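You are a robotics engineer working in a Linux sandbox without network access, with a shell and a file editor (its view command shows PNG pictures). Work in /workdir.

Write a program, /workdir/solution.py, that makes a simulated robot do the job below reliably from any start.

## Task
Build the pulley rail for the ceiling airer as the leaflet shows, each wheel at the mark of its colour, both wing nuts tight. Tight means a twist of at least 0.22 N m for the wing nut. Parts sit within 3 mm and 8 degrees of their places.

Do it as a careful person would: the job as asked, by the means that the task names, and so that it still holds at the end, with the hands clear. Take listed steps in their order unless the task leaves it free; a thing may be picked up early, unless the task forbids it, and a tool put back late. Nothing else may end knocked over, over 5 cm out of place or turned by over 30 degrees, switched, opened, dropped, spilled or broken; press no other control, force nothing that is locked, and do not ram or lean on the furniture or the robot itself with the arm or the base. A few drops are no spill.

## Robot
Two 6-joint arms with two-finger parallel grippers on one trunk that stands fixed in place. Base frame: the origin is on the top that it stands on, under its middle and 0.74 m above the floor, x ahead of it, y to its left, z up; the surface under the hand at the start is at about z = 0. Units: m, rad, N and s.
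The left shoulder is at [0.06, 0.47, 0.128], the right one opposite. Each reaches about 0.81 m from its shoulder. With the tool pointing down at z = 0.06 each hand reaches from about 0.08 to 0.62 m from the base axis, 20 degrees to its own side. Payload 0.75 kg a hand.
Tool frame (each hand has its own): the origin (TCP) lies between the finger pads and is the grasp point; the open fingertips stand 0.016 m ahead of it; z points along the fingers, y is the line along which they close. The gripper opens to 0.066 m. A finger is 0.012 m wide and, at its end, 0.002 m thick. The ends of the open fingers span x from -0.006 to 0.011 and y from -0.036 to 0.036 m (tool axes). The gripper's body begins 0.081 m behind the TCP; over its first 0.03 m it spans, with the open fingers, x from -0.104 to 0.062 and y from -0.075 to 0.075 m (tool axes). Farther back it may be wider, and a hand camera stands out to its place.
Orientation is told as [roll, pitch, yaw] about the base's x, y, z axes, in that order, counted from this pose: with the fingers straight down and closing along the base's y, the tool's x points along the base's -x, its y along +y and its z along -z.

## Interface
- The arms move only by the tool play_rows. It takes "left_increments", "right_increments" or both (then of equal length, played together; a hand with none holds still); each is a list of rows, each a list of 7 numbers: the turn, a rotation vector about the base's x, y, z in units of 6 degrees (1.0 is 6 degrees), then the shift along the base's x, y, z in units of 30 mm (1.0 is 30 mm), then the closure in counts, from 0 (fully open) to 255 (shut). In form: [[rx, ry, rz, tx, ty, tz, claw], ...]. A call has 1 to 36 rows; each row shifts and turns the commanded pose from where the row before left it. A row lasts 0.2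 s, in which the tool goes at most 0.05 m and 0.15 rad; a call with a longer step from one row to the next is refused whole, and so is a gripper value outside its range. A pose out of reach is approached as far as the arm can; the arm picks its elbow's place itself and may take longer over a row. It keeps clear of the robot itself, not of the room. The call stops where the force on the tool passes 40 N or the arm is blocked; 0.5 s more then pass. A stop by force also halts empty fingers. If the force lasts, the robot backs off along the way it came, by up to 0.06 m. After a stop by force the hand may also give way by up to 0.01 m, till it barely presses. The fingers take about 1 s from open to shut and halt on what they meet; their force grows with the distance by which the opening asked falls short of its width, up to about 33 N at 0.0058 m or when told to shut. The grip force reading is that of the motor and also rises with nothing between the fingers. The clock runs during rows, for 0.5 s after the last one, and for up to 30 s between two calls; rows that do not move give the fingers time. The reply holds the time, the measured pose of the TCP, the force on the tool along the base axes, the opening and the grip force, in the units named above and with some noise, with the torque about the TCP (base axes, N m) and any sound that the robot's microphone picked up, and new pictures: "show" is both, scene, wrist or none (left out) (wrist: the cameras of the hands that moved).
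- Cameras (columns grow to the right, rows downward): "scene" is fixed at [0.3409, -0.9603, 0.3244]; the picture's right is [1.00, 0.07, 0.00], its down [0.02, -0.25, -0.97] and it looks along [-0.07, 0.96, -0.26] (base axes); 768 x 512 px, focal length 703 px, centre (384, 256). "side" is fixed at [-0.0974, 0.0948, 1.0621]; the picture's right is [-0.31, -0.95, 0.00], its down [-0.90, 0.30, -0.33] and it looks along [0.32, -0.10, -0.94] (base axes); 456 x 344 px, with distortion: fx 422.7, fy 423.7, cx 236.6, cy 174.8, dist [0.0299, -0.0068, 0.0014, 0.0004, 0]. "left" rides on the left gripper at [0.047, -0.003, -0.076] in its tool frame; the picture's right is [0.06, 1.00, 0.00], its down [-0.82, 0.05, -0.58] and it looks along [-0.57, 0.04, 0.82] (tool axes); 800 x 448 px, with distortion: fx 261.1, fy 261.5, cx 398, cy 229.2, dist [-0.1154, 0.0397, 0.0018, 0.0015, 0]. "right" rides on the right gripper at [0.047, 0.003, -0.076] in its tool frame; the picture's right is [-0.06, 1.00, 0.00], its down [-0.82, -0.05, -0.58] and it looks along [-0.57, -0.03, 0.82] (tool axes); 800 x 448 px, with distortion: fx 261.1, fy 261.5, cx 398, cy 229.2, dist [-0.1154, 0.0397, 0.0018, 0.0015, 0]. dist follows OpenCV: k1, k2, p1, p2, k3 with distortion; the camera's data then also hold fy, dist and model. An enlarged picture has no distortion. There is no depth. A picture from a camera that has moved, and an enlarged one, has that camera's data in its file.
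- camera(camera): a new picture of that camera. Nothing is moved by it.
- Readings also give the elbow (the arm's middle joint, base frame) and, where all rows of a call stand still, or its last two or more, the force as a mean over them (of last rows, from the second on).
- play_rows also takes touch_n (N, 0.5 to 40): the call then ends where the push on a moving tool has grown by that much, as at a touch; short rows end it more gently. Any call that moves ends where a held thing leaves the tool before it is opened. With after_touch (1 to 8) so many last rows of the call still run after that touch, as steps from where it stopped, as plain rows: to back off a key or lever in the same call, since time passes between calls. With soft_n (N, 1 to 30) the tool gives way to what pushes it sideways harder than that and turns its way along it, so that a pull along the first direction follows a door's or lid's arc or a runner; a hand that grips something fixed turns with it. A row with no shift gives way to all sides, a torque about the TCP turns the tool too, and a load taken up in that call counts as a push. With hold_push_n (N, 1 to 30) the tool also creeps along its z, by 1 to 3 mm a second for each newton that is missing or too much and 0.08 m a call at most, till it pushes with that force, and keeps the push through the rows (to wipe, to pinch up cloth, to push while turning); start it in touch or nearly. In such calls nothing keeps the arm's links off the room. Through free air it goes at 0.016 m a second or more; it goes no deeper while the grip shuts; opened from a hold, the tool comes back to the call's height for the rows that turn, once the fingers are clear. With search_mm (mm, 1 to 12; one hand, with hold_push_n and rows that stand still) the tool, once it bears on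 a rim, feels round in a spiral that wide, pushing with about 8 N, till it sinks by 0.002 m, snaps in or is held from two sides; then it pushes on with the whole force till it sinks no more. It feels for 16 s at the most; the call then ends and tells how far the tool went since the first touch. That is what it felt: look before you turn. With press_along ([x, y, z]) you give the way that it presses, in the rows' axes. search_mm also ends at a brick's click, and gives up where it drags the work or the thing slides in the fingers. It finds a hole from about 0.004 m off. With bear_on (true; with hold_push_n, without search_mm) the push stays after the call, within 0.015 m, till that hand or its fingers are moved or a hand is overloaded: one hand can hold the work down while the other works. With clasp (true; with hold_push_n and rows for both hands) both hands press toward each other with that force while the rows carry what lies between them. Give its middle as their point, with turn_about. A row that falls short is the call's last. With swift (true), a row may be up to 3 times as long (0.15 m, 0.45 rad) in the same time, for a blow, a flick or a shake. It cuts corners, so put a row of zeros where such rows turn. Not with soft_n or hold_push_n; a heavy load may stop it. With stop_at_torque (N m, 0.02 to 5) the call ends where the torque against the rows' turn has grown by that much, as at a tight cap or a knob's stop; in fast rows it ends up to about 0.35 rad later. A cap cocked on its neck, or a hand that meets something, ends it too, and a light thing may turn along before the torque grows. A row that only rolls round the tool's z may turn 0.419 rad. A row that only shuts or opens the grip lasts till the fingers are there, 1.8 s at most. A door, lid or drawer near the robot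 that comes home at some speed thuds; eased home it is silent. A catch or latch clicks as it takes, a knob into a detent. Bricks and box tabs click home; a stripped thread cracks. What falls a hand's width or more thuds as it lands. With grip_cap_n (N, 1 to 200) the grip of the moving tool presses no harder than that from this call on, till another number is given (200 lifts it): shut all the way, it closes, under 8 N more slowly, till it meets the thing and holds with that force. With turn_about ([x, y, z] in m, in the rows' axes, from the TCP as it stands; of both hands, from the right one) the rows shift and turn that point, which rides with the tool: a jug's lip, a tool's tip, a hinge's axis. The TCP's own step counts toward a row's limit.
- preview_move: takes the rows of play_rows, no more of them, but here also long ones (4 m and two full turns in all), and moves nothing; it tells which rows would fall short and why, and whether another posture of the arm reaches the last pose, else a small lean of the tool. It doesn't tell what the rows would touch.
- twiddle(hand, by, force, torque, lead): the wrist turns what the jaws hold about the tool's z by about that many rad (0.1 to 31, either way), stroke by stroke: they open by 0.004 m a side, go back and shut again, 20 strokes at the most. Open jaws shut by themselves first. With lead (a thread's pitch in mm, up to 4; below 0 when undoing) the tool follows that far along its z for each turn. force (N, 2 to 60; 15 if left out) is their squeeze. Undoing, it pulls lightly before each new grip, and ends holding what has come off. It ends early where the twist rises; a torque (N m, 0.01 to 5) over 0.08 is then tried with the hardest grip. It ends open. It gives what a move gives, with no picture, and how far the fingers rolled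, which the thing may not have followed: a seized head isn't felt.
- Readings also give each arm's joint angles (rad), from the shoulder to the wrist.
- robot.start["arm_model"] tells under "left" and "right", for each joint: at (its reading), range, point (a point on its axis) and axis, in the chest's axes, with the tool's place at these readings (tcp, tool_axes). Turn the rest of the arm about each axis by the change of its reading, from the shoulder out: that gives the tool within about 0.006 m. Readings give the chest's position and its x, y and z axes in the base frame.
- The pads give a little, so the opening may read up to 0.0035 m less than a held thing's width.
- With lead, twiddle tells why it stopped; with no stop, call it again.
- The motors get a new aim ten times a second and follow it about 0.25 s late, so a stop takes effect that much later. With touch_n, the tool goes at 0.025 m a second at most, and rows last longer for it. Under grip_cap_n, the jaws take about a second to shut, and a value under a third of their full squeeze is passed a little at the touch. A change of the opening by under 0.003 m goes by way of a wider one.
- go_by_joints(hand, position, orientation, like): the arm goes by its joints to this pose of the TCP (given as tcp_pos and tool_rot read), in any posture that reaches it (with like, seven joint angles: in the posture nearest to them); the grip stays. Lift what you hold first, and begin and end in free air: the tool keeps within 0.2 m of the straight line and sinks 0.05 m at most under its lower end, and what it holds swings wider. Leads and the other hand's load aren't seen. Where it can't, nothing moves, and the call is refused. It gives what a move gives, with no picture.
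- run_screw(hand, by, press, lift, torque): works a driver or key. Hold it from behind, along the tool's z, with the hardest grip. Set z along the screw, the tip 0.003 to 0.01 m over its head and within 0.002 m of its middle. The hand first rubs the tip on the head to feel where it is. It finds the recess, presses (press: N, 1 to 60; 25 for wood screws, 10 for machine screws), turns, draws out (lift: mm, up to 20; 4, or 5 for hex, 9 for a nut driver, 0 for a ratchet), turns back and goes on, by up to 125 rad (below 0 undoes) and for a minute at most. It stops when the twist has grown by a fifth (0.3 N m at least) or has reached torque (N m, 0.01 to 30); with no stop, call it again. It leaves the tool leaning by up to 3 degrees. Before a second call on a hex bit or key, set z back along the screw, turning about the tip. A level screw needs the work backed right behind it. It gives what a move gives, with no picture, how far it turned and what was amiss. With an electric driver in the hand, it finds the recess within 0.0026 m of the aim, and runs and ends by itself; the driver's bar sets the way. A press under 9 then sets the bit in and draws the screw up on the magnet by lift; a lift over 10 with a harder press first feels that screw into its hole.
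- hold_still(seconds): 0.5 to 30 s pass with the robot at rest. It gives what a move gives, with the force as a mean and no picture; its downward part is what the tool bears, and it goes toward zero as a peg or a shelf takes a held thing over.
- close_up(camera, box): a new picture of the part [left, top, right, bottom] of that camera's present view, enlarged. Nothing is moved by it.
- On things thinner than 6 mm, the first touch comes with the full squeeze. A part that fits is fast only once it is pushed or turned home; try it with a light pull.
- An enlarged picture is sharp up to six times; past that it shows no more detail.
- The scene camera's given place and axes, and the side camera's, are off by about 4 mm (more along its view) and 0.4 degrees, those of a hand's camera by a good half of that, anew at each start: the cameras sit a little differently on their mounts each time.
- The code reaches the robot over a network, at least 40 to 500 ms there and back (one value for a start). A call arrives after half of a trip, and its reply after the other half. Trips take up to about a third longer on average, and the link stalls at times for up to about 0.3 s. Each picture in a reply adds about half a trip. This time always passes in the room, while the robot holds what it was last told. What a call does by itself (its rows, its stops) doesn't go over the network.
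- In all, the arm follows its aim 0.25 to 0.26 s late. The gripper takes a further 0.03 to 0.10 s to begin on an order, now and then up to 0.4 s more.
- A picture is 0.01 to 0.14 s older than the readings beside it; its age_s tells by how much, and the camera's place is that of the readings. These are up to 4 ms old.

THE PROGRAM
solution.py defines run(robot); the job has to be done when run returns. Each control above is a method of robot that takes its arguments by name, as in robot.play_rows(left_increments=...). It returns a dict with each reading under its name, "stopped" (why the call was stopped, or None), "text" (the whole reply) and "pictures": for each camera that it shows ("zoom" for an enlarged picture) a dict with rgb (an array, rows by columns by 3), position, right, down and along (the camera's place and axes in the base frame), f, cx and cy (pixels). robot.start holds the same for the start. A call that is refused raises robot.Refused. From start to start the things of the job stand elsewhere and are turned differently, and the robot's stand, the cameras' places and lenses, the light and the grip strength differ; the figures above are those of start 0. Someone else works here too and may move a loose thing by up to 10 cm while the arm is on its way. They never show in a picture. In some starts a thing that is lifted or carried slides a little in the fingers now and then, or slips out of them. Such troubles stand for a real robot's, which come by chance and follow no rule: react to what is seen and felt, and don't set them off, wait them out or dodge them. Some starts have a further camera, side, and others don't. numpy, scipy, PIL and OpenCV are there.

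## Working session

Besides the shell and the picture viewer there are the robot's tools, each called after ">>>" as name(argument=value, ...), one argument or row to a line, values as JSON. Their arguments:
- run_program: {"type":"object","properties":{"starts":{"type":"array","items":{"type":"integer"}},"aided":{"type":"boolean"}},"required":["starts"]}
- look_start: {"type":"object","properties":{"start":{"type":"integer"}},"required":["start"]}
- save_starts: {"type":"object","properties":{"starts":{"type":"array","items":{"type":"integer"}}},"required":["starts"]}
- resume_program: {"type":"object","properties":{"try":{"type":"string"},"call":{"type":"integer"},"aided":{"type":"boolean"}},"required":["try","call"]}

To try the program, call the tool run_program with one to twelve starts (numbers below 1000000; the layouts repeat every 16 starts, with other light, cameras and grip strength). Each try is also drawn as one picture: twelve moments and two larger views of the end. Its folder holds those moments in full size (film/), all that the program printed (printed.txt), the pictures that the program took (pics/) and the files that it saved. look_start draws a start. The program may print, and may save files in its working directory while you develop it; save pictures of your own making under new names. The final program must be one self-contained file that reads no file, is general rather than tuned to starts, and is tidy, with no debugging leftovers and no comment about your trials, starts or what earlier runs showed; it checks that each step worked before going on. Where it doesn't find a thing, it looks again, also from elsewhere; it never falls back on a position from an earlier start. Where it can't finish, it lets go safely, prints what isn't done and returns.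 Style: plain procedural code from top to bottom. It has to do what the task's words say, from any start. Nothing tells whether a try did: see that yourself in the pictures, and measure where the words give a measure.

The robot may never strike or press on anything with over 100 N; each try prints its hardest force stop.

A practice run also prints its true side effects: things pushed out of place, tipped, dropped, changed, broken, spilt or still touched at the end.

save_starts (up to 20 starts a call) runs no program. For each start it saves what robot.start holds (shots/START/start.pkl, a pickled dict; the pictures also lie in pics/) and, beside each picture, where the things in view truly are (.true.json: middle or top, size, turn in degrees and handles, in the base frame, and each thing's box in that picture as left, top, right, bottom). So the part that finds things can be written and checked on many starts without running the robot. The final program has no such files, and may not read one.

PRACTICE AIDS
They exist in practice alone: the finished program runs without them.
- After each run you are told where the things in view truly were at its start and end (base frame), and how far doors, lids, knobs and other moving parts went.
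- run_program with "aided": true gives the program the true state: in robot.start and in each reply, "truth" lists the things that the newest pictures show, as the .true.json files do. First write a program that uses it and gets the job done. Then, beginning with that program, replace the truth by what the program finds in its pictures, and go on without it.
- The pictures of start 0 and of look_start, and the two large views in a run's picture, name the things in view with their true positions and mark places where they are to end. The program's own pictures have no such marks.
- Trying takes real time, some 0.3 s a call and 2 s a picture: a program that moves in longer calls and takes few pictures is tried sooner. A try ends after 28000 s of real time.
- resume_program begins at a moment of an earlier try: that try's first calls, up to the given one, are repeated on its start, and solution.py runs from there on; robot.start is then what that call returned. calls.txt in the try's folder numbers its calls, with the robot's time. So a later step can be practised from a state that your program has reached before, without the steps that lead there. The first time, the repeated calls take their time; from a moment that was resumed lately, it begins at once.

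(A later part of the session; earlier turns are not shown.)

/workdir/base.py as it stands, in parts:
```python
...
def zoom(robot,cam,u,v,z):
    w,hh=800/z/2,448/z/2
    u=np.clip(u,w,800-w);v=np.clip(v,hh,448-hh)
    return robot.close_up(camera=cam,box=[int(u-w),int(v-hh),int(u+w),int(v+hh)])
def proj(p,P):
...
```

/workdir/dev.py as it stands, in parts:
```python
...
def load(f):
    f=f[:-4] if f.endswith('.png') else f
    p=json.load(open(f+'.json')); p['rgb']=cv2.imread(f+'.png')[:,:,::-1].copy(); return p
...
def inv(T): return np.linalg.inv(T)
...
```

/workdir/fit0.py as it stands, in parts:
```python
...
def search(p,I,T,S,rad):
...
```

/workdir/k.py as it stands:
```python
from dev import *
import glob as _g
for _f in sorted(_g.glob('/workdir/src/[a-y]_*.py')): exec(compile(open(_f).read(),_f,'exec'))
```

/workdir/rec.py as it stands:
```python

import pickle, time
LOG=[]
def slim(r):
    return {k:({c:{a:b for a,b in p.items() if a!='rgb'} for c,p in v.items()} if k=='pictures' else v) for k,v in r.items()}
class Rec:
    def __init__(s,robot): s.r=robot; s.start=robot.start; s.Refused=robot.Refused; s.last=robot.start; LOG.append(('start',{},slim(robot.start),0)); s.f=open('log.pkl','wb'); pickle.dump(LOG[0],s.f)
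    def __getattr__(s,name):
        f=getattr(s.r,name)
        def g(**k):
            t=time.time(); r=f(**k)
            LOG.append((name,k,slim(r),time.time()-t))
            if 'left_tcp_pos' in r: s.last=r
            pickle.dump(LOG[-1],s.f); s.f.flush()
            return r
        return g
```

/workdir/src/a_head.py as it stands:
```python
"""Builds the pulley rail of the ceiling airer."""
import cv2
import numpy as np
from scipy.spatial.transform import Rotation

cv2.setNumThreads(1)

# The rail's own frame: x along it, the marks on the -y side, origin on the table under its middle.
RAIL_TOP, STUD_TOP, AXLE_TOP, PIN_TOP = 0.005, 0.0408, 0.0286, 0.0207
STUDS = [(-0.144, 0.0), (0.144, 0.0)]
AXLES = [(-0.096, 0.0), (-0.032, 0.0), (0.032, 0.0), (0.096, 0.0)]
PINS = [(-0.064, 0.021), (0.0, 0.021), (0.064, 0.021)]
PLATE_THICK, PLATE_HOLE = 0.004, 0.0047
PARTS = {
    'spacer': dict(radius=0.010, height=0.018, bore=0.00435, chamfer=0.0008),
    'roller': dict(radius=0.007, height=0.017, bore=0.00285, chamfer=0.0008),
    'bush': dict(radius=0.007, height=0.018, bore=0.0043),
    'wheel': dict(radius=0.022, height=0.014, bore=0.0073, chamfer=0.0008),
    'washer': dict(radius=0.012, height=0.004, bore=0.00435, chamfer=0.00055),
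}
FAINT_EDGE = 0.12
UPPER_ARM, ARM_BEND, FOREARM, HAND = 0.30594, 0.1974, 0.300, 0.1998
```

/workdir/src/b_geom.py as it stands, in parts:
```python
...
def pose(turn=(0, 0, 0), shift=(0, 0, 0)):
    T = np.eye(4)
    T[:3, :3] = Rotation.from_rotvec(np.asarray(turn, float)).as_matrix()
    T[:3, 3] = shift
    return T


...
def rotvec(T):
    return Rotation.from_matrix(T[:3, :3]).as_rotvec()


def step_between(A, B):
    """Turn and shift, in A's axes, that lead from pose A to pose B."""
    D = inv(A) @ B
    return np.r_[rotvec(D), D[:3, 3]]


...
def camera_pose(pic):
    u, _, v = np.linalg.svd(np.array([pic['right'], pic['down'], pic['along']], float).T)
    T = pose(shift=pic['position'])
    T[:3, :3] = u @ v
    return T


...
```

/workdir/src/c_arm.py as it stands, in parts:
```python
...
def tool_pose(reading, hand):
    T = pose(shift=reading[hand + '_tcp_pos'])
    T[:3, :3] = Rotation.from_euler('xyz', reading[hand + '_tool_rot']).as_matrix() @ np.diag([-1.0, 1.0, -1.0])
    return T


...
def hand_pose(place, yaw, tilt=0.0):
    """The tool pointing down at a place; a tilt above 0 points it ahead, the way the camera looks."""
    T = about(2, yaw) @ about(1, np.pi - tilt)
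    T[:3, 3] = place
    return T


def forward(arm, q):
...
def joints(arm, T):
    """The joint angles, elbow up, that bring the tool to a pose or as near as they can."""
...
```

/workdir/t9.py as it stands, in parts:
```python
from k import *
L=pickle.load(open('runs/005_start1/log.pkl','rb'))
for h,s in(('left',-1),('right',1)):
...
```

>>> run_program(
  starts=[1,2],
)

```text
start 1: the program ran to its end; ended at 137 s after 98 calls; force stops 1, the hardest at 46 N; side effects: none; picture: runs/006_start1/film.png
truly, at the start (base frame, m): steel pulley rail middle [0.302, -0.05, 0.02], turned -90.0 degrees; white guide roller middle [0.363, -0.133, 0.009], turned 99.0 degrees; white guide roller middle [0.298, -0.393, 0.009], turned -27.0 degrees; white guide roller middle [0.182, -0.419, 0.009], turned 0.0 degrees; brass bush middle [0.41, 0.271, 0.009], turned 137.0 degrees; red pulley wheel middle [0.395, 0.188, 0.007], turned -135.0 degrees; brass bush middle [0.235, -0.004, 0.009], turned 63.0 degrees; yellow pulley wheel middle [0.211, 0.19, 0.007], turned 32.0 degrees; brass bush middle [0.21, 0.057, 0.009], turned 31.0 degrees; green pulley wheel middle [0.324, 0.276, 0.007], turned -74.0 degrees; brass bush middle [0.365, -0.063, 0.009], turned -137.0 degrees; blue pulley wheel middle [0.122, 0.17, 0.007], turned 13.0 degrees; teal cover plate middle [0.43, -0.05, 0.014], turned -90.0 degrees; black spacer middle [0.217, -0.082, 0.009], turned -87.0 degrees; orange fibre washer middle [0.43, -0.268, 0.016], turned -90.0 degrees; black spacer middle [0.238, -0.278, 0.009], turned 168.0 degrees
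truly, at the end (base frame, m): steel pulley rail middle [0.302, -0.05, 0.02], turned -90.0 degrees; white guide roller middle [0.363, -0.133, 0.009], turned 99.0 degrees; white guide roller middle [0.298, -0.393, 0.009], turned -27.0 degrees; white guide roller middle [0.182, -0.419, 0.009], turned 0.0 degrees; brass bush middle [0.41, 0.271, 0.009], turned 137.0 degrees; red pulley wheel middle [0.395, 0.188, 0.007], turned -135.0 degrees; brass bush middle [0.235, -0.004, 0.009], turned 63.0 degrees; yellow pulley wheel middle [0.211, 0.19, 0.007], turned 32.0 degrees; brass bush middle [0.21, 0.057, 0.009], turned 31.0 degrees; green pulley wheel middle [0.324, 0.276, 0.007], turned -74.0 degrees; brass bush middle [0.365, -0.063, 0.009], turned -137.0 degrees; blue pulley wheel middle [0.122, 0.17, 0.007], turned 13.0 degrees; teal cover plate middle [0.43, -0.05, 0.014], turned -90.0 degrees; black spacer middle [0.217, -0.082, 0.009], turned -87.0 degrees; orange fibre washer middle [0.43, -0.268, 0.016], turned -90.0 degrees; black spacer middle [0.238, -0.278, 0.009], turned 168.0 degrees
t: 2.0
left_tcp_pos: [0.2491, 0.2491, 0.1446]
left_tool_rot: [0.014, 0.014, -0.002]
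left_contact_force: [3.2, -4.0, 2.4]
left_torque: [0.09, 0.01, 0.07]
left_finger_gap: 0.066
left_grasp_force: 0.0
left_joint angles: [0.862, -0.168, 0.0, 2.042, 0.002, 1.288, 0.859]
left_elbow: [0.0678, 0.463, 0.4341
t: 3.7
left_tcp_pos: [0.2489, 0.2494, 0.1444]
left_tool_rot: [0.014, 0.014, -0.002]
left_contact_force: [2.9, -4.3, 1.1]
left_torque: [0.1, 0.02, 0.01]
left_finger_gap: 0.066
left_grasp_force: 0.0
left_joint angles: [0.862, -0.169, 0.0, 2.044, 0.002, 1.288, 0.859]
left_elbow: [0.0678, 0.463, 0.4341]
t: 123.9
left_tcp_pos: [0.1484, 0.2007, 0.1144]
left_tool_rot: [0.004, 0.019, -0.996]
left_contact_force: [1.2, -1.1, 0.1]
left_torque: [0.02, 0.06, -0.06]
left_finger_gap: 0.04
left_grasp_force: 0.1
left_joint angles: [1.251, -0.155, 0.0, 2.136, 0.002, 1.182, 0.255]
left_elbow: [0.0614, 0.4567, 0.4366]
right_tcp_pos: [0.1976, -0.1626, 0.0191]
right_tool_rot: [-0.007, 0.005, 0.007]
right_contact_force: [-0.8, -1.5, 0.9]
right_torque: [0.16, 0.01, 0.02]
right_finger_gap: 0.0397
right_grasp_force: 0.0
right_joint angles: [1.148, 0.173, 0.0, 2.103, 0.002, 0.874, 1.14]
right_elbow: [0.1071, -0.3709, 0.4128]
right joints allow a turn about the tool's z of: [1.92, -4.189]
chest position: [-0.0002, 0.0, 0.128]
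chest axes: [[1.0, 0.0, 0.0], [0.0, 1.0, 0.0], [0.0, 0.0, 1.0]]
stopped in row 4 (right hand): the force on the tool changed by as much as was asked; the commanded pose now lies on the row's line, as far along as the tool got
[0.1977, -0.1626, 0.0191] [0.2, -0.8, -0.1]
[0.1966, -0.166, 0.0425] [-0.024, 0.01, 0.007] [0.4, -0.3, -3.4]
[0.1979, -0.1632, 0.0424] [-1.2, -0.5, 0.4] None
[0.1989, -0.1613, 0.04] [0.7, 0.8, 1.8] None
[0.199, -0.1606, 0.0328] [-0.4, 0.6, 2.0] None
[0.1988, -0.1608, 0.0252] [1.0, 0.6, 2.2] None
[0.1987, -0.1609, 0.0186] [-0.8, -0.2, 7.0] None
[0.1986, -0.1603, 0.0186] [-3.0, -7.1, 23.5] None
[0.1984, -0.1612, 0.0185] [-1.4, -2.0, 7.0] stopped in row 1 (right hand): the force on the tool passed its limit at 46 N (the readings are from after the stop); the commanded pose is now the measured one
[0.1999, -0.1579, 0.0183] [-0.6, -3.7, 15.9] None
[0.1999, -0.1574, 0.0182] [-3.8, -10.6, 30.3] None

start 2: the program ran to its end; ended at 127 s after 98 calls; force stops 1, the hardest at 51 N; side effects: none; picture: runs/006_start2/film.png
truly, at the start (base frame, m): steel pulley rail middle [0.302, 0.0, 0.02], turned -90.0 degrees; white guide roller middle [0.219, -0.067, 0.009], turned -162.0 degrees; white guide roller middle [0.185, -0.338, 0.009], turned -56.0 degrees; white guide roller middle [0.087, -0.045, 0.009], turned -17.0 degrees; brass bush middle [0.369, -0.024, 0.009], turned 19.0 degrees; red pulley wheel middle [0.282, 0.281, 0.007], turned -118.0 degrees; brass bush middle [0.364, 0.253, 0.009], turned -147.0 degrees; yellow pulley wheel middle [0.126, 0.181, 0.007], turned -105.0 degrees; brass bush middle [0.548, 0.233, 0.009], turned -148.0 degrees; green pulley wheel middle [0.465, 0.302, 0.007], turned 68.0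 degrees; brass bush middle [0.489, 0.233, 0.009], turned -136.0 degrees; blue pulley wheel middle [0.247, 0.39, 0.007], turned 125.0 degrees; teal cover plate middle [0.453, -0.002, 0.014], turned -93.0 degrees; black spacer middle [0.443, -0.35, 0.009], turned 106.0 degrees; orange fibre washer middle [0.442, -0.219, 0.016], turned -93.0 degrees; black spacer middle [0.203, -0.197, 0.009], turned -11.0 degrees
truly, at the end (base frame, m): steel pulley rail middle [0.302, 0.0, 0.02], turned -90.0 degrees; white guide roller middle [0.219, -0.067, 0.009], turned -162.0 degrees; white guide roller middle [0.185, -0.338, 0.009], turned -56.0 degrees; white guide roller middle [0.087, -0.045, 0.009], turned -17.0 degrees; brass bush middle [0.369, -0.024, 0.009], turned 19.0 degrees; red pulley wheel middle [0.282, 0.281, 0.007], turned -118.0 degrees; brass bush middle [0.364, 0.253, 0.009], turned -147.0 degrees; yellow pulley wheel middle [0.126, 0.181, 0.007], turned -105.0 degrees; brass bush middle [0.548, 0.233, 0.009], turned -148.0 degrees; green pulley wheel middle [0.465, 0.302, 0.007], turned 68.0 degrees; brass bush middle [0.489, 0.233, 0.009], turned -136.0 degrees; blue pulley wheel middle [0.247, 0.39, 0.007], turned 125.0 degrees; teal cover plate middle [0.453, -0.002, 0.014], turned -93.0 degrees; black spacer middle [0.443, -0.35, 0.009], turned 106.0 degrees; orange fibre washer middle [0.442, -0.219, 0.016], turned -93.0 degrees; black spacer middle [0.206, -0.201, 0.009], turned -12.0 degrees
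t: 1.8
left_tcp_pos: [0.2491, 0.2489, 0.1446]
left_tool_rot: [0.017, 0.016, -0.005]
left_contact_force: [3.3, -3.3, 0.4]
left_torque: [-0.03, 0.05, -0.03]
left_finger_gap: 0.0662
left_grasp_force: 0.0
left_joint angles: [0.864, -0.166, 0.0, 2.039, 0.002, 1.292, 0.857]
left_elbow: [0.0682, 0.4642, 0.
t: 3.4
left_tcp_pos: [0.2489, 0.2493, 0.1445]
left_tool_rot: [0.017, 0.016, -0.005]
left_contact_force: [3.5, -4.4, 0.4]
left_torque: [0.03, 0.06, -0.09]
left_finger_gap: 0.0662
left_grasp_force: 0.0
left_joint angles: [0.862, -0.166, 0.0, 2.04, 0.0, 1.292, 0.857]
left_elbow: [0.0682, 0.4642, 0.4321
t: 115.3
left_tcp_pos: [0.1478, 0.2017, 0.1136]
left_tool_rot: [0.005, 0.016, -1.0]
left_contact_force: [0.7, -0.6, 0.0]
left_torque: [0.04, 0.01, -0.01]
left_finger_gap: 0.0399
left_grasp_force: 0.0
left_joint angles: [1.255, -0.161, 0.0, 2.143, -0.002, 1.175, 0.255]
left_elbow: [0.0623, 0.4603, 0.4317]
right_tcp_pos: [0.1958, -0.164, 0.0159]
right_tool_rot: [-0.017, 0.01, 0.009]
right_contact_force: [1.1, 0.9, -3.0]
right_torque: [0.06, -0.07, -0.02]
right_finger_gap: 0.0399
right_grasp_force: 0.1
right_joint angles: [1.152, 0.18, 0.0, 2.107, 0.003, 0.874, 1.14]
right_elbow: [0.1069, -0.3668, 0.412]
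right joints allow a turn about the tool's z of: [1.92, -4.189]
chest position: [-0.0001, -0.0001, 0.1282]
chest axes: [[1.0, 0.0, 0.0], [0.0, 1.0, 0.0], [0.0, 0.0, 1.0]]
stopped in row 3 (right hand): the force on the tool changed by as much as was asked; the commanded pose now lies on the row's line, as far along as the tool got
[0.1958, -0.1638, 0.016] [1.2, 1.5, -2.3]
[0.1957, -0.1637, 0.0468] [-0.017, 0.01, 0.009] [-1.2, 0.2, -3.0]
[0.1972, -0.1603, 0.0467] [-0.2, 0.5, 0.6] None
[0.1977, -0.1589, 0.0422] [-0.7, 0.5, 3.1] None
[0.198, -0.1584, 0.0343] [-0.1, 1.1, 2.6] None
[0.198, -0.1585, 0.0274] [0.6, 0.3, 2.4] None
[0.1983, -0.1589, 0.0203] [-0.6, -0.1, 2.3] None
[0.1983, -0.1587, 0.0154] [-0.9, -1.9, 11.3] None
[0.1984, -0.1583, 0.0154] [-3.9, -5.0, 28.9] None
[0.1983, -0.1567, 0.0157] [1.1, -0.6, 2.7] stopped in row 1 (right hand): the force on the tool passed its limit at 51 N (the readings are from after the stop); the commanded pose is now the measured one
[0.1991, -0.158, 0.0157] [-3.5, -7.6, 16.2] None
```

```bash
cd /workdir; cat > t10.py <<'EOF'
from k import *
np.set_printoptions(precision=1)
for st in(1,2):
  D=pickle.load(open(f'runs/006_start{st}/D.pkl','rb'))
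  for h,s in(('left',1),('right',-1)):
    arm=dict(shoulder=np.array([.06,s*.47,.128]))
    d=[x for x in D if x[1]==h]
    qc=np.array([joints(arm,x[2]) for x in d]);qr=np.array([joints(arm,x[3]) for x in d]);tag=[x[0] for x in d]
    e=(qr-qc)*1e3;dq=np.diff(qc,axis=0,prepend=qc[:1])*1e3
    for p in range(3):
        I=np.arange(p*27+1,p*27+15)
        up=[[e[i,j] for i in I if dq[i,j]>25] for j in range(6)];dn=[[e[i,j] for i in I if dq[i,j]<-25] for j in range(6)]
        f=lambda U,g:np.array([g(u) if len(u) else np.nan for u in U])
        print(st,h,p,'mid',(f(up,np.mean)+f(dn,np.mean))/2,'band',(f(dn,np.mean)-f(up,np.mean))/2,'sd',(f(up,np.std)+f(dn,np.std))/2)
    if st==1 and h=='right':
        for i in range(28,54): print(tag[i].ljust(6),dq[i],e[i],(d[i][3]-d[i][2])[:3,3]*1e3)
EOF
python3 t10.py
```

```text
1 left 0 mid [ 1.2 10.9 11.4  0.3 -1.9  0.4] band [3.8 8.7 8.4 2.8 4.8 4.7] sd [1.8 3.  2.7 2.1 2.5 3.5]
1 left 1 mid [-2.6  nan 13.3  1.  -4.6 -1.1] band [5.  nan 8.8 3.6 4.2 4.3] sd [1.7 nan 4.7 1.9 2.1 3.6]
1 left 2 mid [-0.8 12.8  8.8  0.2 -1.3 -0.3] band [ 5.5  8.7 10.2  1.8  1.4  9. ] sd [1.9 1.7 4.5 1.8 3.9 2.2]
1 right 0 mid [ 1.9 10.5  7.9  0.7  1.5  3.6] band [5.3 8.5 7.1 2.6 3.  4.5] sd [1.4 2.1 2.3 1.6 3.8 3.7]
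1 right 1 mid [ 0.6 11.3 15.8  0.1  0.9  2.1] band [ 4.7 11.   7.6  2.8  4.6  3.9] sd [1.6 3.9 6.4 1.5 2.6 3.1]
1 right 2 mid [ 2.3  3.4 11.3  0.7  3.1 -0.4] band [5.2 8.2 6.4 1.8 2.9 4.2] sd [3.8 3.2 3.3 1.5 3.9 2.4]
rand0  [ 22.2 -23.3  25.8  17.3  23.1 -15. ] [-2.  29.9 -2.6 -5.1  2.  10.1] [  1.5  -1.1 -12.1]
rand1  [ 11.   47.9 -58.1  11.8  -2.3  45.4] [-3.1  6.9 15.8 -3.4  2.6 -5.8] [-1.2 -5.2 -7.6]
rand0  [-66.2   2.1  16.5   0.2 -47.3   1.2] [ 6.2  6.9  3.7 -2.4  7.4 -3.5] [-3.5 -0.6 -4.2]
rand1  [ 51.7 -58.9 -10.5  -4.5  -6.6 -48.2] [-8.  26.7 16.4  3.5  2.4  1. ] [ -0.4  -5.4 -17.2]
rand0  [ 12.    6.1  45.7 -50.8  48.2  46. ] [ 0.1 20.  11.5  0.5 -7.4  0.6] [ -1.2  -1.4 -12. ]
rand1  [-48.5   4.9 -48.8  59.2   6.6  -9.5] [ 4.8 16.  25.2 -2.3 -4.6  8. ] [ -4.9  -3.5 -14.5]
rand0  [ 37.4  -8.7  57.2 -62.5 -38.5 -41.8] [-5.  23.6  6.5  4.3  3.7  6.6] [ -0.6  -3.  -12.2]
rand1  [-51.4  -0.2   1.   62.8 -14.8  40.6] [ 5.5 23.5  6.9 -1.1  5.4 -0.8] [ -3.7  -1.1 -12.3]
rand0  [ 50.2  56.9   5.3 -62.6  -3.2   7.9] [-2.2 -2.8  8.1  3.5  2.9 -1.2] [-1.5 -2.5 -1.1]
rand1  [-46.9 -56.9 -51.4  56.8  57.9   0.8] [ 4.8 20.6 21.8 -5.2  1.4 -1.3] [ -4.6  -4.  -15.4]
rand0  [  2.8  -1.6  -7.5  -3.  -43.4  -9.2] [ 2.5 21.5 20.9 -2.5  5.2  8.6] [ -4.5  -4.6 -16.1]
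rand1  [ 44.6  59.5  55.5   2.6   1.3 -35.5] [-1.3 -3.2 17.3 -5.5 -7.1 10.3] [-0.8 -3.8 -3.5]
rand0  [  3.3 -54.3 -56.3 -49.2  -8.9 -11.2] [-2.2 19.4 30.7  3.1 -5.3  7.2] [ -3.9  -5.9 -18. ]
rand1  [ 1.3 -5.3  8.9 54.6 61.6 48.8] [-0.3 21.5 17.7 -2.1 -5.1 -1.3] [ -1.7  -3.2 -14.6]
pre    [-53.6   1.9 -13.4 -62.5 -63.8 -50.2] [ 4.4 20.7 15.8  4.8  6.9  4.2] [ -5.6  -2.3 -14.4]
creep  [30. 30. 30. 30. 30. 30.] [-3.3 -1.1  6.8 -2.6 -2.3 -2.6] [ 0.7 -2.3 -1.5]
creep  [1. 1. 1. 1. 1. 1.] [-2.2  2.8  8.7 -4.1 -0.  -1.4] [-0.1 -3.  -3.8]
creep  [1. 1. 1. 1. 1. 1.] [-3.1  3.1  6.5 -4.8  0.9 -4.4] [ 0.6 -3.  -3.2]
creep  [1. 1. 1. 1. 1. 1.] [-1.5  2.4  7.9 -5.7 -2.7 -0.8] [ 0.4 -2.4 -3.3]
creep  [1. 1. 1. 1. 1. 1.] [-1.8  0.7  9.6  0.6 -5.8 -2. ] [-0.4 -1.6 -3.1]
pre    [26. 26. 26. 26. 26. 26.] [-2.2 -1.2  5.6 -5.7 -1.1 -3. ] [ 0.9 -2.3 -1. ]
creep  [-30. -30. -30. -30. -30. -30.] [ 6.  28.3 17.8  3.3  2.9  3.3] [ -6.3  -2.8 -17.5]
creep  [-1. -1. -1. -1. -1. -1.] [ 6.8 25.8 17.7 -2.4 -0.7  3.9] [ -5.2  -2.6 -16.4]
creep  [-1. -1. -1. -1. -1. -1.] [ 7.6 26.1 18.8 -1.7 -1.   4.7] [ -5.7  -2.5 -16.9]
creep  [-1. -1. -1. -1. -1. -1.] [ 8.3 25.9 17.  -1.3  0.   5.5] [ -5.8  -2.  -16.3]
creep  [-1. -1. -1. -1. -1. -1.] [ 6.8 27.6 15.9 -0.5  1.5  4.1] [ -5.4  -2.3 -16.7]
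2 left 0 mid [-0.  12.1 11.1 -2.  -0.5  0.1] band [5.3 9.2 8.7 3.2 0.3 5.3] sd [2.6 2.  3.7 1.5 1.8 1.2]
2 left 1 mid [-1.5  nan 14.5  0.3 -6.6  1.5] band [4.5 nan 9.5 4.  3.5 5.4] sd [2.7 nan 2.5 1.9 3.2 3.2]
2 left 2 mid [ 0.1 11.2  9.6  0.6 -1.8  0.3] band [5.5 7.1 8.2 2.4 2.8 4. ] sd [2.2 1.4 1.1 1.9 1.8 5.1]
2 right 0 mid [ 0.9  8.4 10.8  1.  -1.6  2.3] band [5.2 8.2 7.6 2.2 2.3 5.1] sd [1.9 2.8 0.7 2.1 1.3 2.6]
2 right 1 mid [ 0.2 12.2 15.4 -1.3  0.4 -1. ] band [ 6.5 10.7  7.4  3.   1.2  5.5] sd [0.4 2.5 3.  1.8 3.1 2.1]
2 right 2 mid [ 1.6  4.6 10.   0.8  4.7  2. ] band [5.9 9.4 5.6 3.8 1.6 6.8] sd [1.2 2.1 1.9 1.3 2.7 2.7]
```

```bash
cd /workdir; cat > t11.py <<'EOF'
from k import *
L=pickle.load(open('runs/005_start1/log.pkl','rb'))
for h in('left','right'):
    X=[inv(tool_pose(l[2],h))@camera_pose(l[2]['pictures'][h]) for l in L if h in l[2].get('pictures',{}) and h+'_tcp_pos' in l[2]]
    d=np.array([step_between(X[0],x) for x in X])*1e3;print(h,len(X),d.mean(0),d.std(0))
z=[l for l in L if l[0]=='close_up'][:4]
for l in z: print(l[1],list(l[2]),{k:v for k,v in l[2]['pictures']['zoom'].items()})
i=L.index(z[0]) if 0 else [k for k,l in enumerate(L) if l is z[0]][0]
print(L[i-1][2]['pictures']); print(z[0][2]['text'])
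EOF
python3 t11.py
```

```text
left 7 [-0.239 -0.79   0.646 -0.221 -0.355 -0.01 ] [0.335 0.66  0.583 0.22  0.397 0.181]
right 18 [-0.223 -0.631  0.481 -0.234  0.076  0.1  ] [0.723 0.664 0.386 0.21  0.174 0.203]
{'camera': 'left', 'box': [280, 247, 508, 375]} ['stopped', 'text', '3.30 times; it has an f, cx and cy of its own', 'pictures'] {'position': array([0.08 , 0.226, 0.108]), 'right': array([ 0.236,  0.972, -0.016]), 'down': array([ 0.792, -0.183,  0.582]), 'along': array([ 0.563, -0.15 , -0.813]), 'f': 862.8, 'cx': 415.7, 'cy': -59.0, 'age_s': 0.021}
{'camera': 'left', 'box': [264, 105, 531, 254]} ['stopped', 'text', '2.84 times; it has an f, cx and cy of its own', 'pictures'] {'position': array([0.17 , 0.183, 0.103]), 'right': array([-0.06 ,  0.998, -0.013]), 'down': array([0.813, 0.057, 0.579]), 'along': array([ 0.579,  0.024, -0.815]), 'f': 740.9, 'cx': 402.9, 'cy': 374.4, 'age_s': 0.02}
{'camera': 'left', 'box': [264, 105, 531, 254]} ['stopped', 'text', '2.84 times; it has an f, cx and cy of its own', 'pictures'] {'position': array([0.172, 0.184, 0.102]), 'right': array([-0.073,  0.997, -0.014]), 'down': array([0.812, 0.068, 0.579]), 'along': array([ 0.578,  0.031, -0.815]), 'f': 740.9, 'cx': 402.9, 'cy': 374.4, 'age_s': 0.031}
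{'camera': 'left', 'box': [264, 105, 531, 254]} ['stopped', 'text', '2.84 times; it has an f, cx and cy of its own', 'pictures'] {'position': array([0.167, 0.192, 0.117]), 'right': array([-0.07 ,  0.997,  0.03 ]), 'down': array([0.825, 0.041, 0.564]), 'along': array([ 0.561,  0.064, -0.825]), 'f': 740.9, 'cx': 402.9, 'cy': 374.4, 'age_s': 0.039}
{'left': {'position': array([0.08 , 0.226, 0.108]), 'right': array([ 0.236,  0.972, -0.016]), 'down': array([ 0.792, -0.183,  0.582]), 'along': array([ 0.563, -0.15 , -0.813]), 'f': 261.1, 'cx': 398.0, 'cy': 229.2, 'fy': 261.5, 'dist': array([-0.115,  0.04 ,  0.002,  0.002,  0.   ]), 'model': 'radial', 'age_s': 0.032}}
3.30 times; it has an f, cx and cy of its own
```

```bash
cd /workdir; cat >> src/c_arm.py <<'EOF'


# An arm's errors: six joint offsets, the shift of its base, the turn and the shift of its camera on the tool.

def true_tool(arm, read, errors=None):
    errors = arm['errors'] if errors is None else errors
    return pose(shift=errors[6:9]) @ forward(arm, joints(arm, read) + errors[:6])


def as_read(arm, T):
    """What the readings show when the tool truly stands at T."""
    return forward(arm, joints(arm, pose(shift=-arm['errors'][6:9]) @ T) - arm['errors'][:6])


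def true_mount(arm, errors=None):
    errors = arm['errors'] if errors is None else errors
    return pose(errors[9:12], errors[12:15]) @ arm['mount']


def true_camera(arm, pic, errors=None):
    return true_tool(arm, camera_pose(pic) @ inv(arm['mount']), errors) @ true_mount(arm, errors)


def where(arm):
    return true_tool(arm, arm['read'])


def make_arm(start, hand):
    read = tool_pose(start, hand)
    return dict(hand=hand, side=1 if hand == 'left' else -1, read=read, aim=read, bias=np.zeros(6), claw=0.0,
                gap=start[hand + '_finger_gap'], errors=np.zeros(15), holds=None,
                shoulder=np.add(start['chest position'], start['arm_model'][hand]['point'][1]),
                mount=inv(read) @ camera_pose(start['pictures'][hand]))
EOF
cat >> src/a_head.py <<'EOF'
TURN_UNIT, SHIFT_UNIT, FULL_GAP = np.radians(6), 0.03, 0.066
WIND_UP = np.array([0.018, 0.032, 0.028, 0.012, -0.020, 0.018])
EOF
sed -i 's/^import cv2$/import re\n\nimport cv2/' src/a_head.py
cat > src/f_move.py <<'EOF'

# ---------------------------------------------------------------- moving
# 'aim' is the commanded pose, 'bias' how far it has to lie beyond a pose that is reached from above.

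def take_readings(job, reply):
    for hand, arm in job['arms'].items():
        arm['read'], arm['gap'] = tool_pose(reply, hand), reply[hand + '_finger_gap']


def aim_after_stop(arm, before, after, why):
    if 'measured' in why:
        return arm['read']
    shift, turn = (after - before)[:3, 3], rotvec(after @ inv(before))
    aim = after.copy()
    if turn @ turn > 1e-6:
        aim[:3, :3] = (pose(turn * (turn @ rotvec(arm['read'] @ inv(after))) / (turn @ turn)) @ after)[:3, :3]
    if shift @ shift > 1e-10:
        aim[:3, 3] += shift * (shift @ (arm['read'] - after)[:3, 3]) / (shift @ shift)
    return aim


def play(job, arm, aims, **options):
    """Commands one pose a row, and returns the last reply."""
    for first in range(0, len(aims), 36):
        chain = [arm['aim']] + aims[first:first + 36]
        rows = [[*(rotvec(b @ inv(a)) / TURN_UNIT), *((b - a)[:3, 3] / SHIFT_UNIT), arm['claw']]
                for a, b in zip(chain, chain[1:])]
        reply = job['robot'].play_rows(**{arm['hand'] + '_increments': np.array(rows).tolist()}, **options)
        take_readings(job, reply)
        arm['aim'] = chain[-1]
        if reply['stopped']:
            row = re.search(r'row (\d+)', reply['stopped'])
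            k = min(int(row.group(1)), len(rows)) if row else len(rows)
            arm['aim'] = aim_after_stop(arm, chain[k - 1], chain[k], reply['stopped'])
            break
    return reply


def between(arm, A, B, step=0.04, least=1):
    """Poses on a straight line from A to B, turning the way that the joints allow."""
    qa, qb = joints(arm, A), joints(arm, B)
    n = max(least, int(np.ceil(np.linalg.norm((B - A)[:3, 3]) / step)))
    while True:
        poses = [forward(arm, qa + (qb - qa) * k / n) for k in range(1, n)] + [B]
        for k, T in enumerate(poses[:-1], 1):
            T[:3, 3] = (A + (B - A) * k / n)[:3, 3]
        if all(np.linalg.norm(rotvec(b @ inv(a))) < 0.14 for a, b in zip([A] + poses, poses)):
            return poses
        n += 1 + n // 8


def aim_for(arm, T):
    read = as_read(arm, T)
    aim = pose(arm['bias'][:3]) @ read
    aim[:3, 3] = read[:3, 3] + arm['bias'][3:]
    return aim


def route(arm, aims, step=0.04):
    return [T for a, b in zip([arm['aim']] + aims, aims) for T in between(arm, a, b, step)]


def move(job, arm, poses, rest=0, **options):
    aims = route(arm, [aim_for(arm, T) for T in poses])
    return play(job, arm, aims + aims[-1:] * rest, **options)


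def settle(job, arm, goal, tolerance, via=(), tries=5):
    """Brings the tool to a pose with every joint coming from the side that it keeps while going down."""
    for _ in range(tries):
        aim = aim_for(arm, goal)
        wound = forward(arm, joints(arm, aim) - WIND_UP)
        aims = route(arm, [aim_for(arm, T) for T in via] + [wound]) + [wound]
        if play(job, arm, aims + between(arm, wound, aim, least=3) + [aim] * 3)['stopped']:
            return False
        now, via = where(arm), ()
        miss = np.r_[rotvec(goal @ inv(now)), (goal - now)[:3, 3]]
        size = np.linalg.norm(miss * [0.07, 0.07, arm.get('lever', 0.02), 1, 1, 0.3])
        arm['bias'] += np.clip(miss * (0.6 if size < 0.001 else 0.9), -0.02, 0.02)
        job.setdefault('sl',[]).append((_,miss,size))
        if size < tolerance:
            return True
    return size < 3 * tolerance


def set_gap(job, arm, gap, **options):
    arm['claw'] = float(np.clip(255 * (1 - gap / FULL_GAP), 0, 255))
    return play(job, arm, [arm['aim']], **options)


def rebase(job, arm, T):
    """Goes to a pose by the joints, so that the commanded pose is known exactly."""
    angles = Rotation.from_matrix(T[:3, :3] @ np.diag([-1.0, 1.0, -1.0])).as_euler('xyz')
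    take_readings(job, job['robot'].go_by_joints(hand=arm['hand'], position=T[:3, 3].tolist(),
                                                 orientation=angles.tolist()))
    arm['aim'], arm['bias'] = T, np.zeros(6)
EOF
cat > exp.py <<'EOF'

def run(robot):
    robot=Rec(robot)
    job=dict(robot=robot,arms={h:make_arm(robot.start,h) for h in('left','right')})
    for arm in job['arms'].values(): rebase(job,arm,hand_pose((.25,arm['side']*.40,.24),0))
    V=[]
    for h,arm in job['arms'].items():
        s=arm['side']
        def shot(P,yaw,tilt):
            r=move(job,arm,[hand_pose((P[0],s*P[1],P[2]),s*yaw,tilt)],rest=2,show='wrist')
            if r['stopped']: print(h,P,r['stopped'])
            V.append((h,r['pictures'][h],arm['gap']))
        shot((.25,.40,.24),0,0)
        shot((.42,.30,.26),0,0)
        shot((.37,.12,.24),0,0)
        shot((.24,.10,.22),0,0)
        shot((.25,.06,.12),0,0)
        shot((.30,.10,.12),-1.57,0)
        shot((.16,.16,.22),0,-.45)
        shot((.18,.30,.24),0,-.3)
        set_gap(job,arm,.026)
        V.append((h,robot.close_up(camera=h,box=[265,110,531,259])['pictures']['zoom'],arm['gap']))
        set_gap(job,arm,.066)
        if abs(robot.start['left_tcp_pos'][1]-.0822)<.0005 or abs(robot.start['left_tcp_pos'][1]-.1419)<.0005:
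            rng=np.random.default_rng(0)
            for P in((.25,.2,.1),(.33,.05,.1),(.15,.15,.1),(.42,.25,.1)):
                for k in range(3):
                    job['sl']=[]
                    settle(job,arm,hand_pose((P[0]+rng.normal()*.002,s*P[1]+rng.normal()*.002,P[2]),s*(P[0]-.3)*8),.0005)
                    print(h[0],k,' | '.join('%.1f'%(x[2]*1e3) for x in job['sl']),(job['sl'][-1][1]*1e3).round(1))
                a=where(arm); play(job,arm,route(arm,[pose(shift=(0,0,-.01))@arm['aim']],.004),touch_n=6); print('   drift',((where(arm)-a)[:3,3]*1e3).round(1),(arm['bias']*1e3).round(1))
        move(job,arm,[hand_pose((.25,s*.40,.24),0)])
    pickle.dump(V,open('V.pkl','wb'))
EOF
cat src/a_head.py src/b_geom.py src/c_arm.py src/f_move.py rec.py exp.py > solution.py
```

```text
(no output)
```

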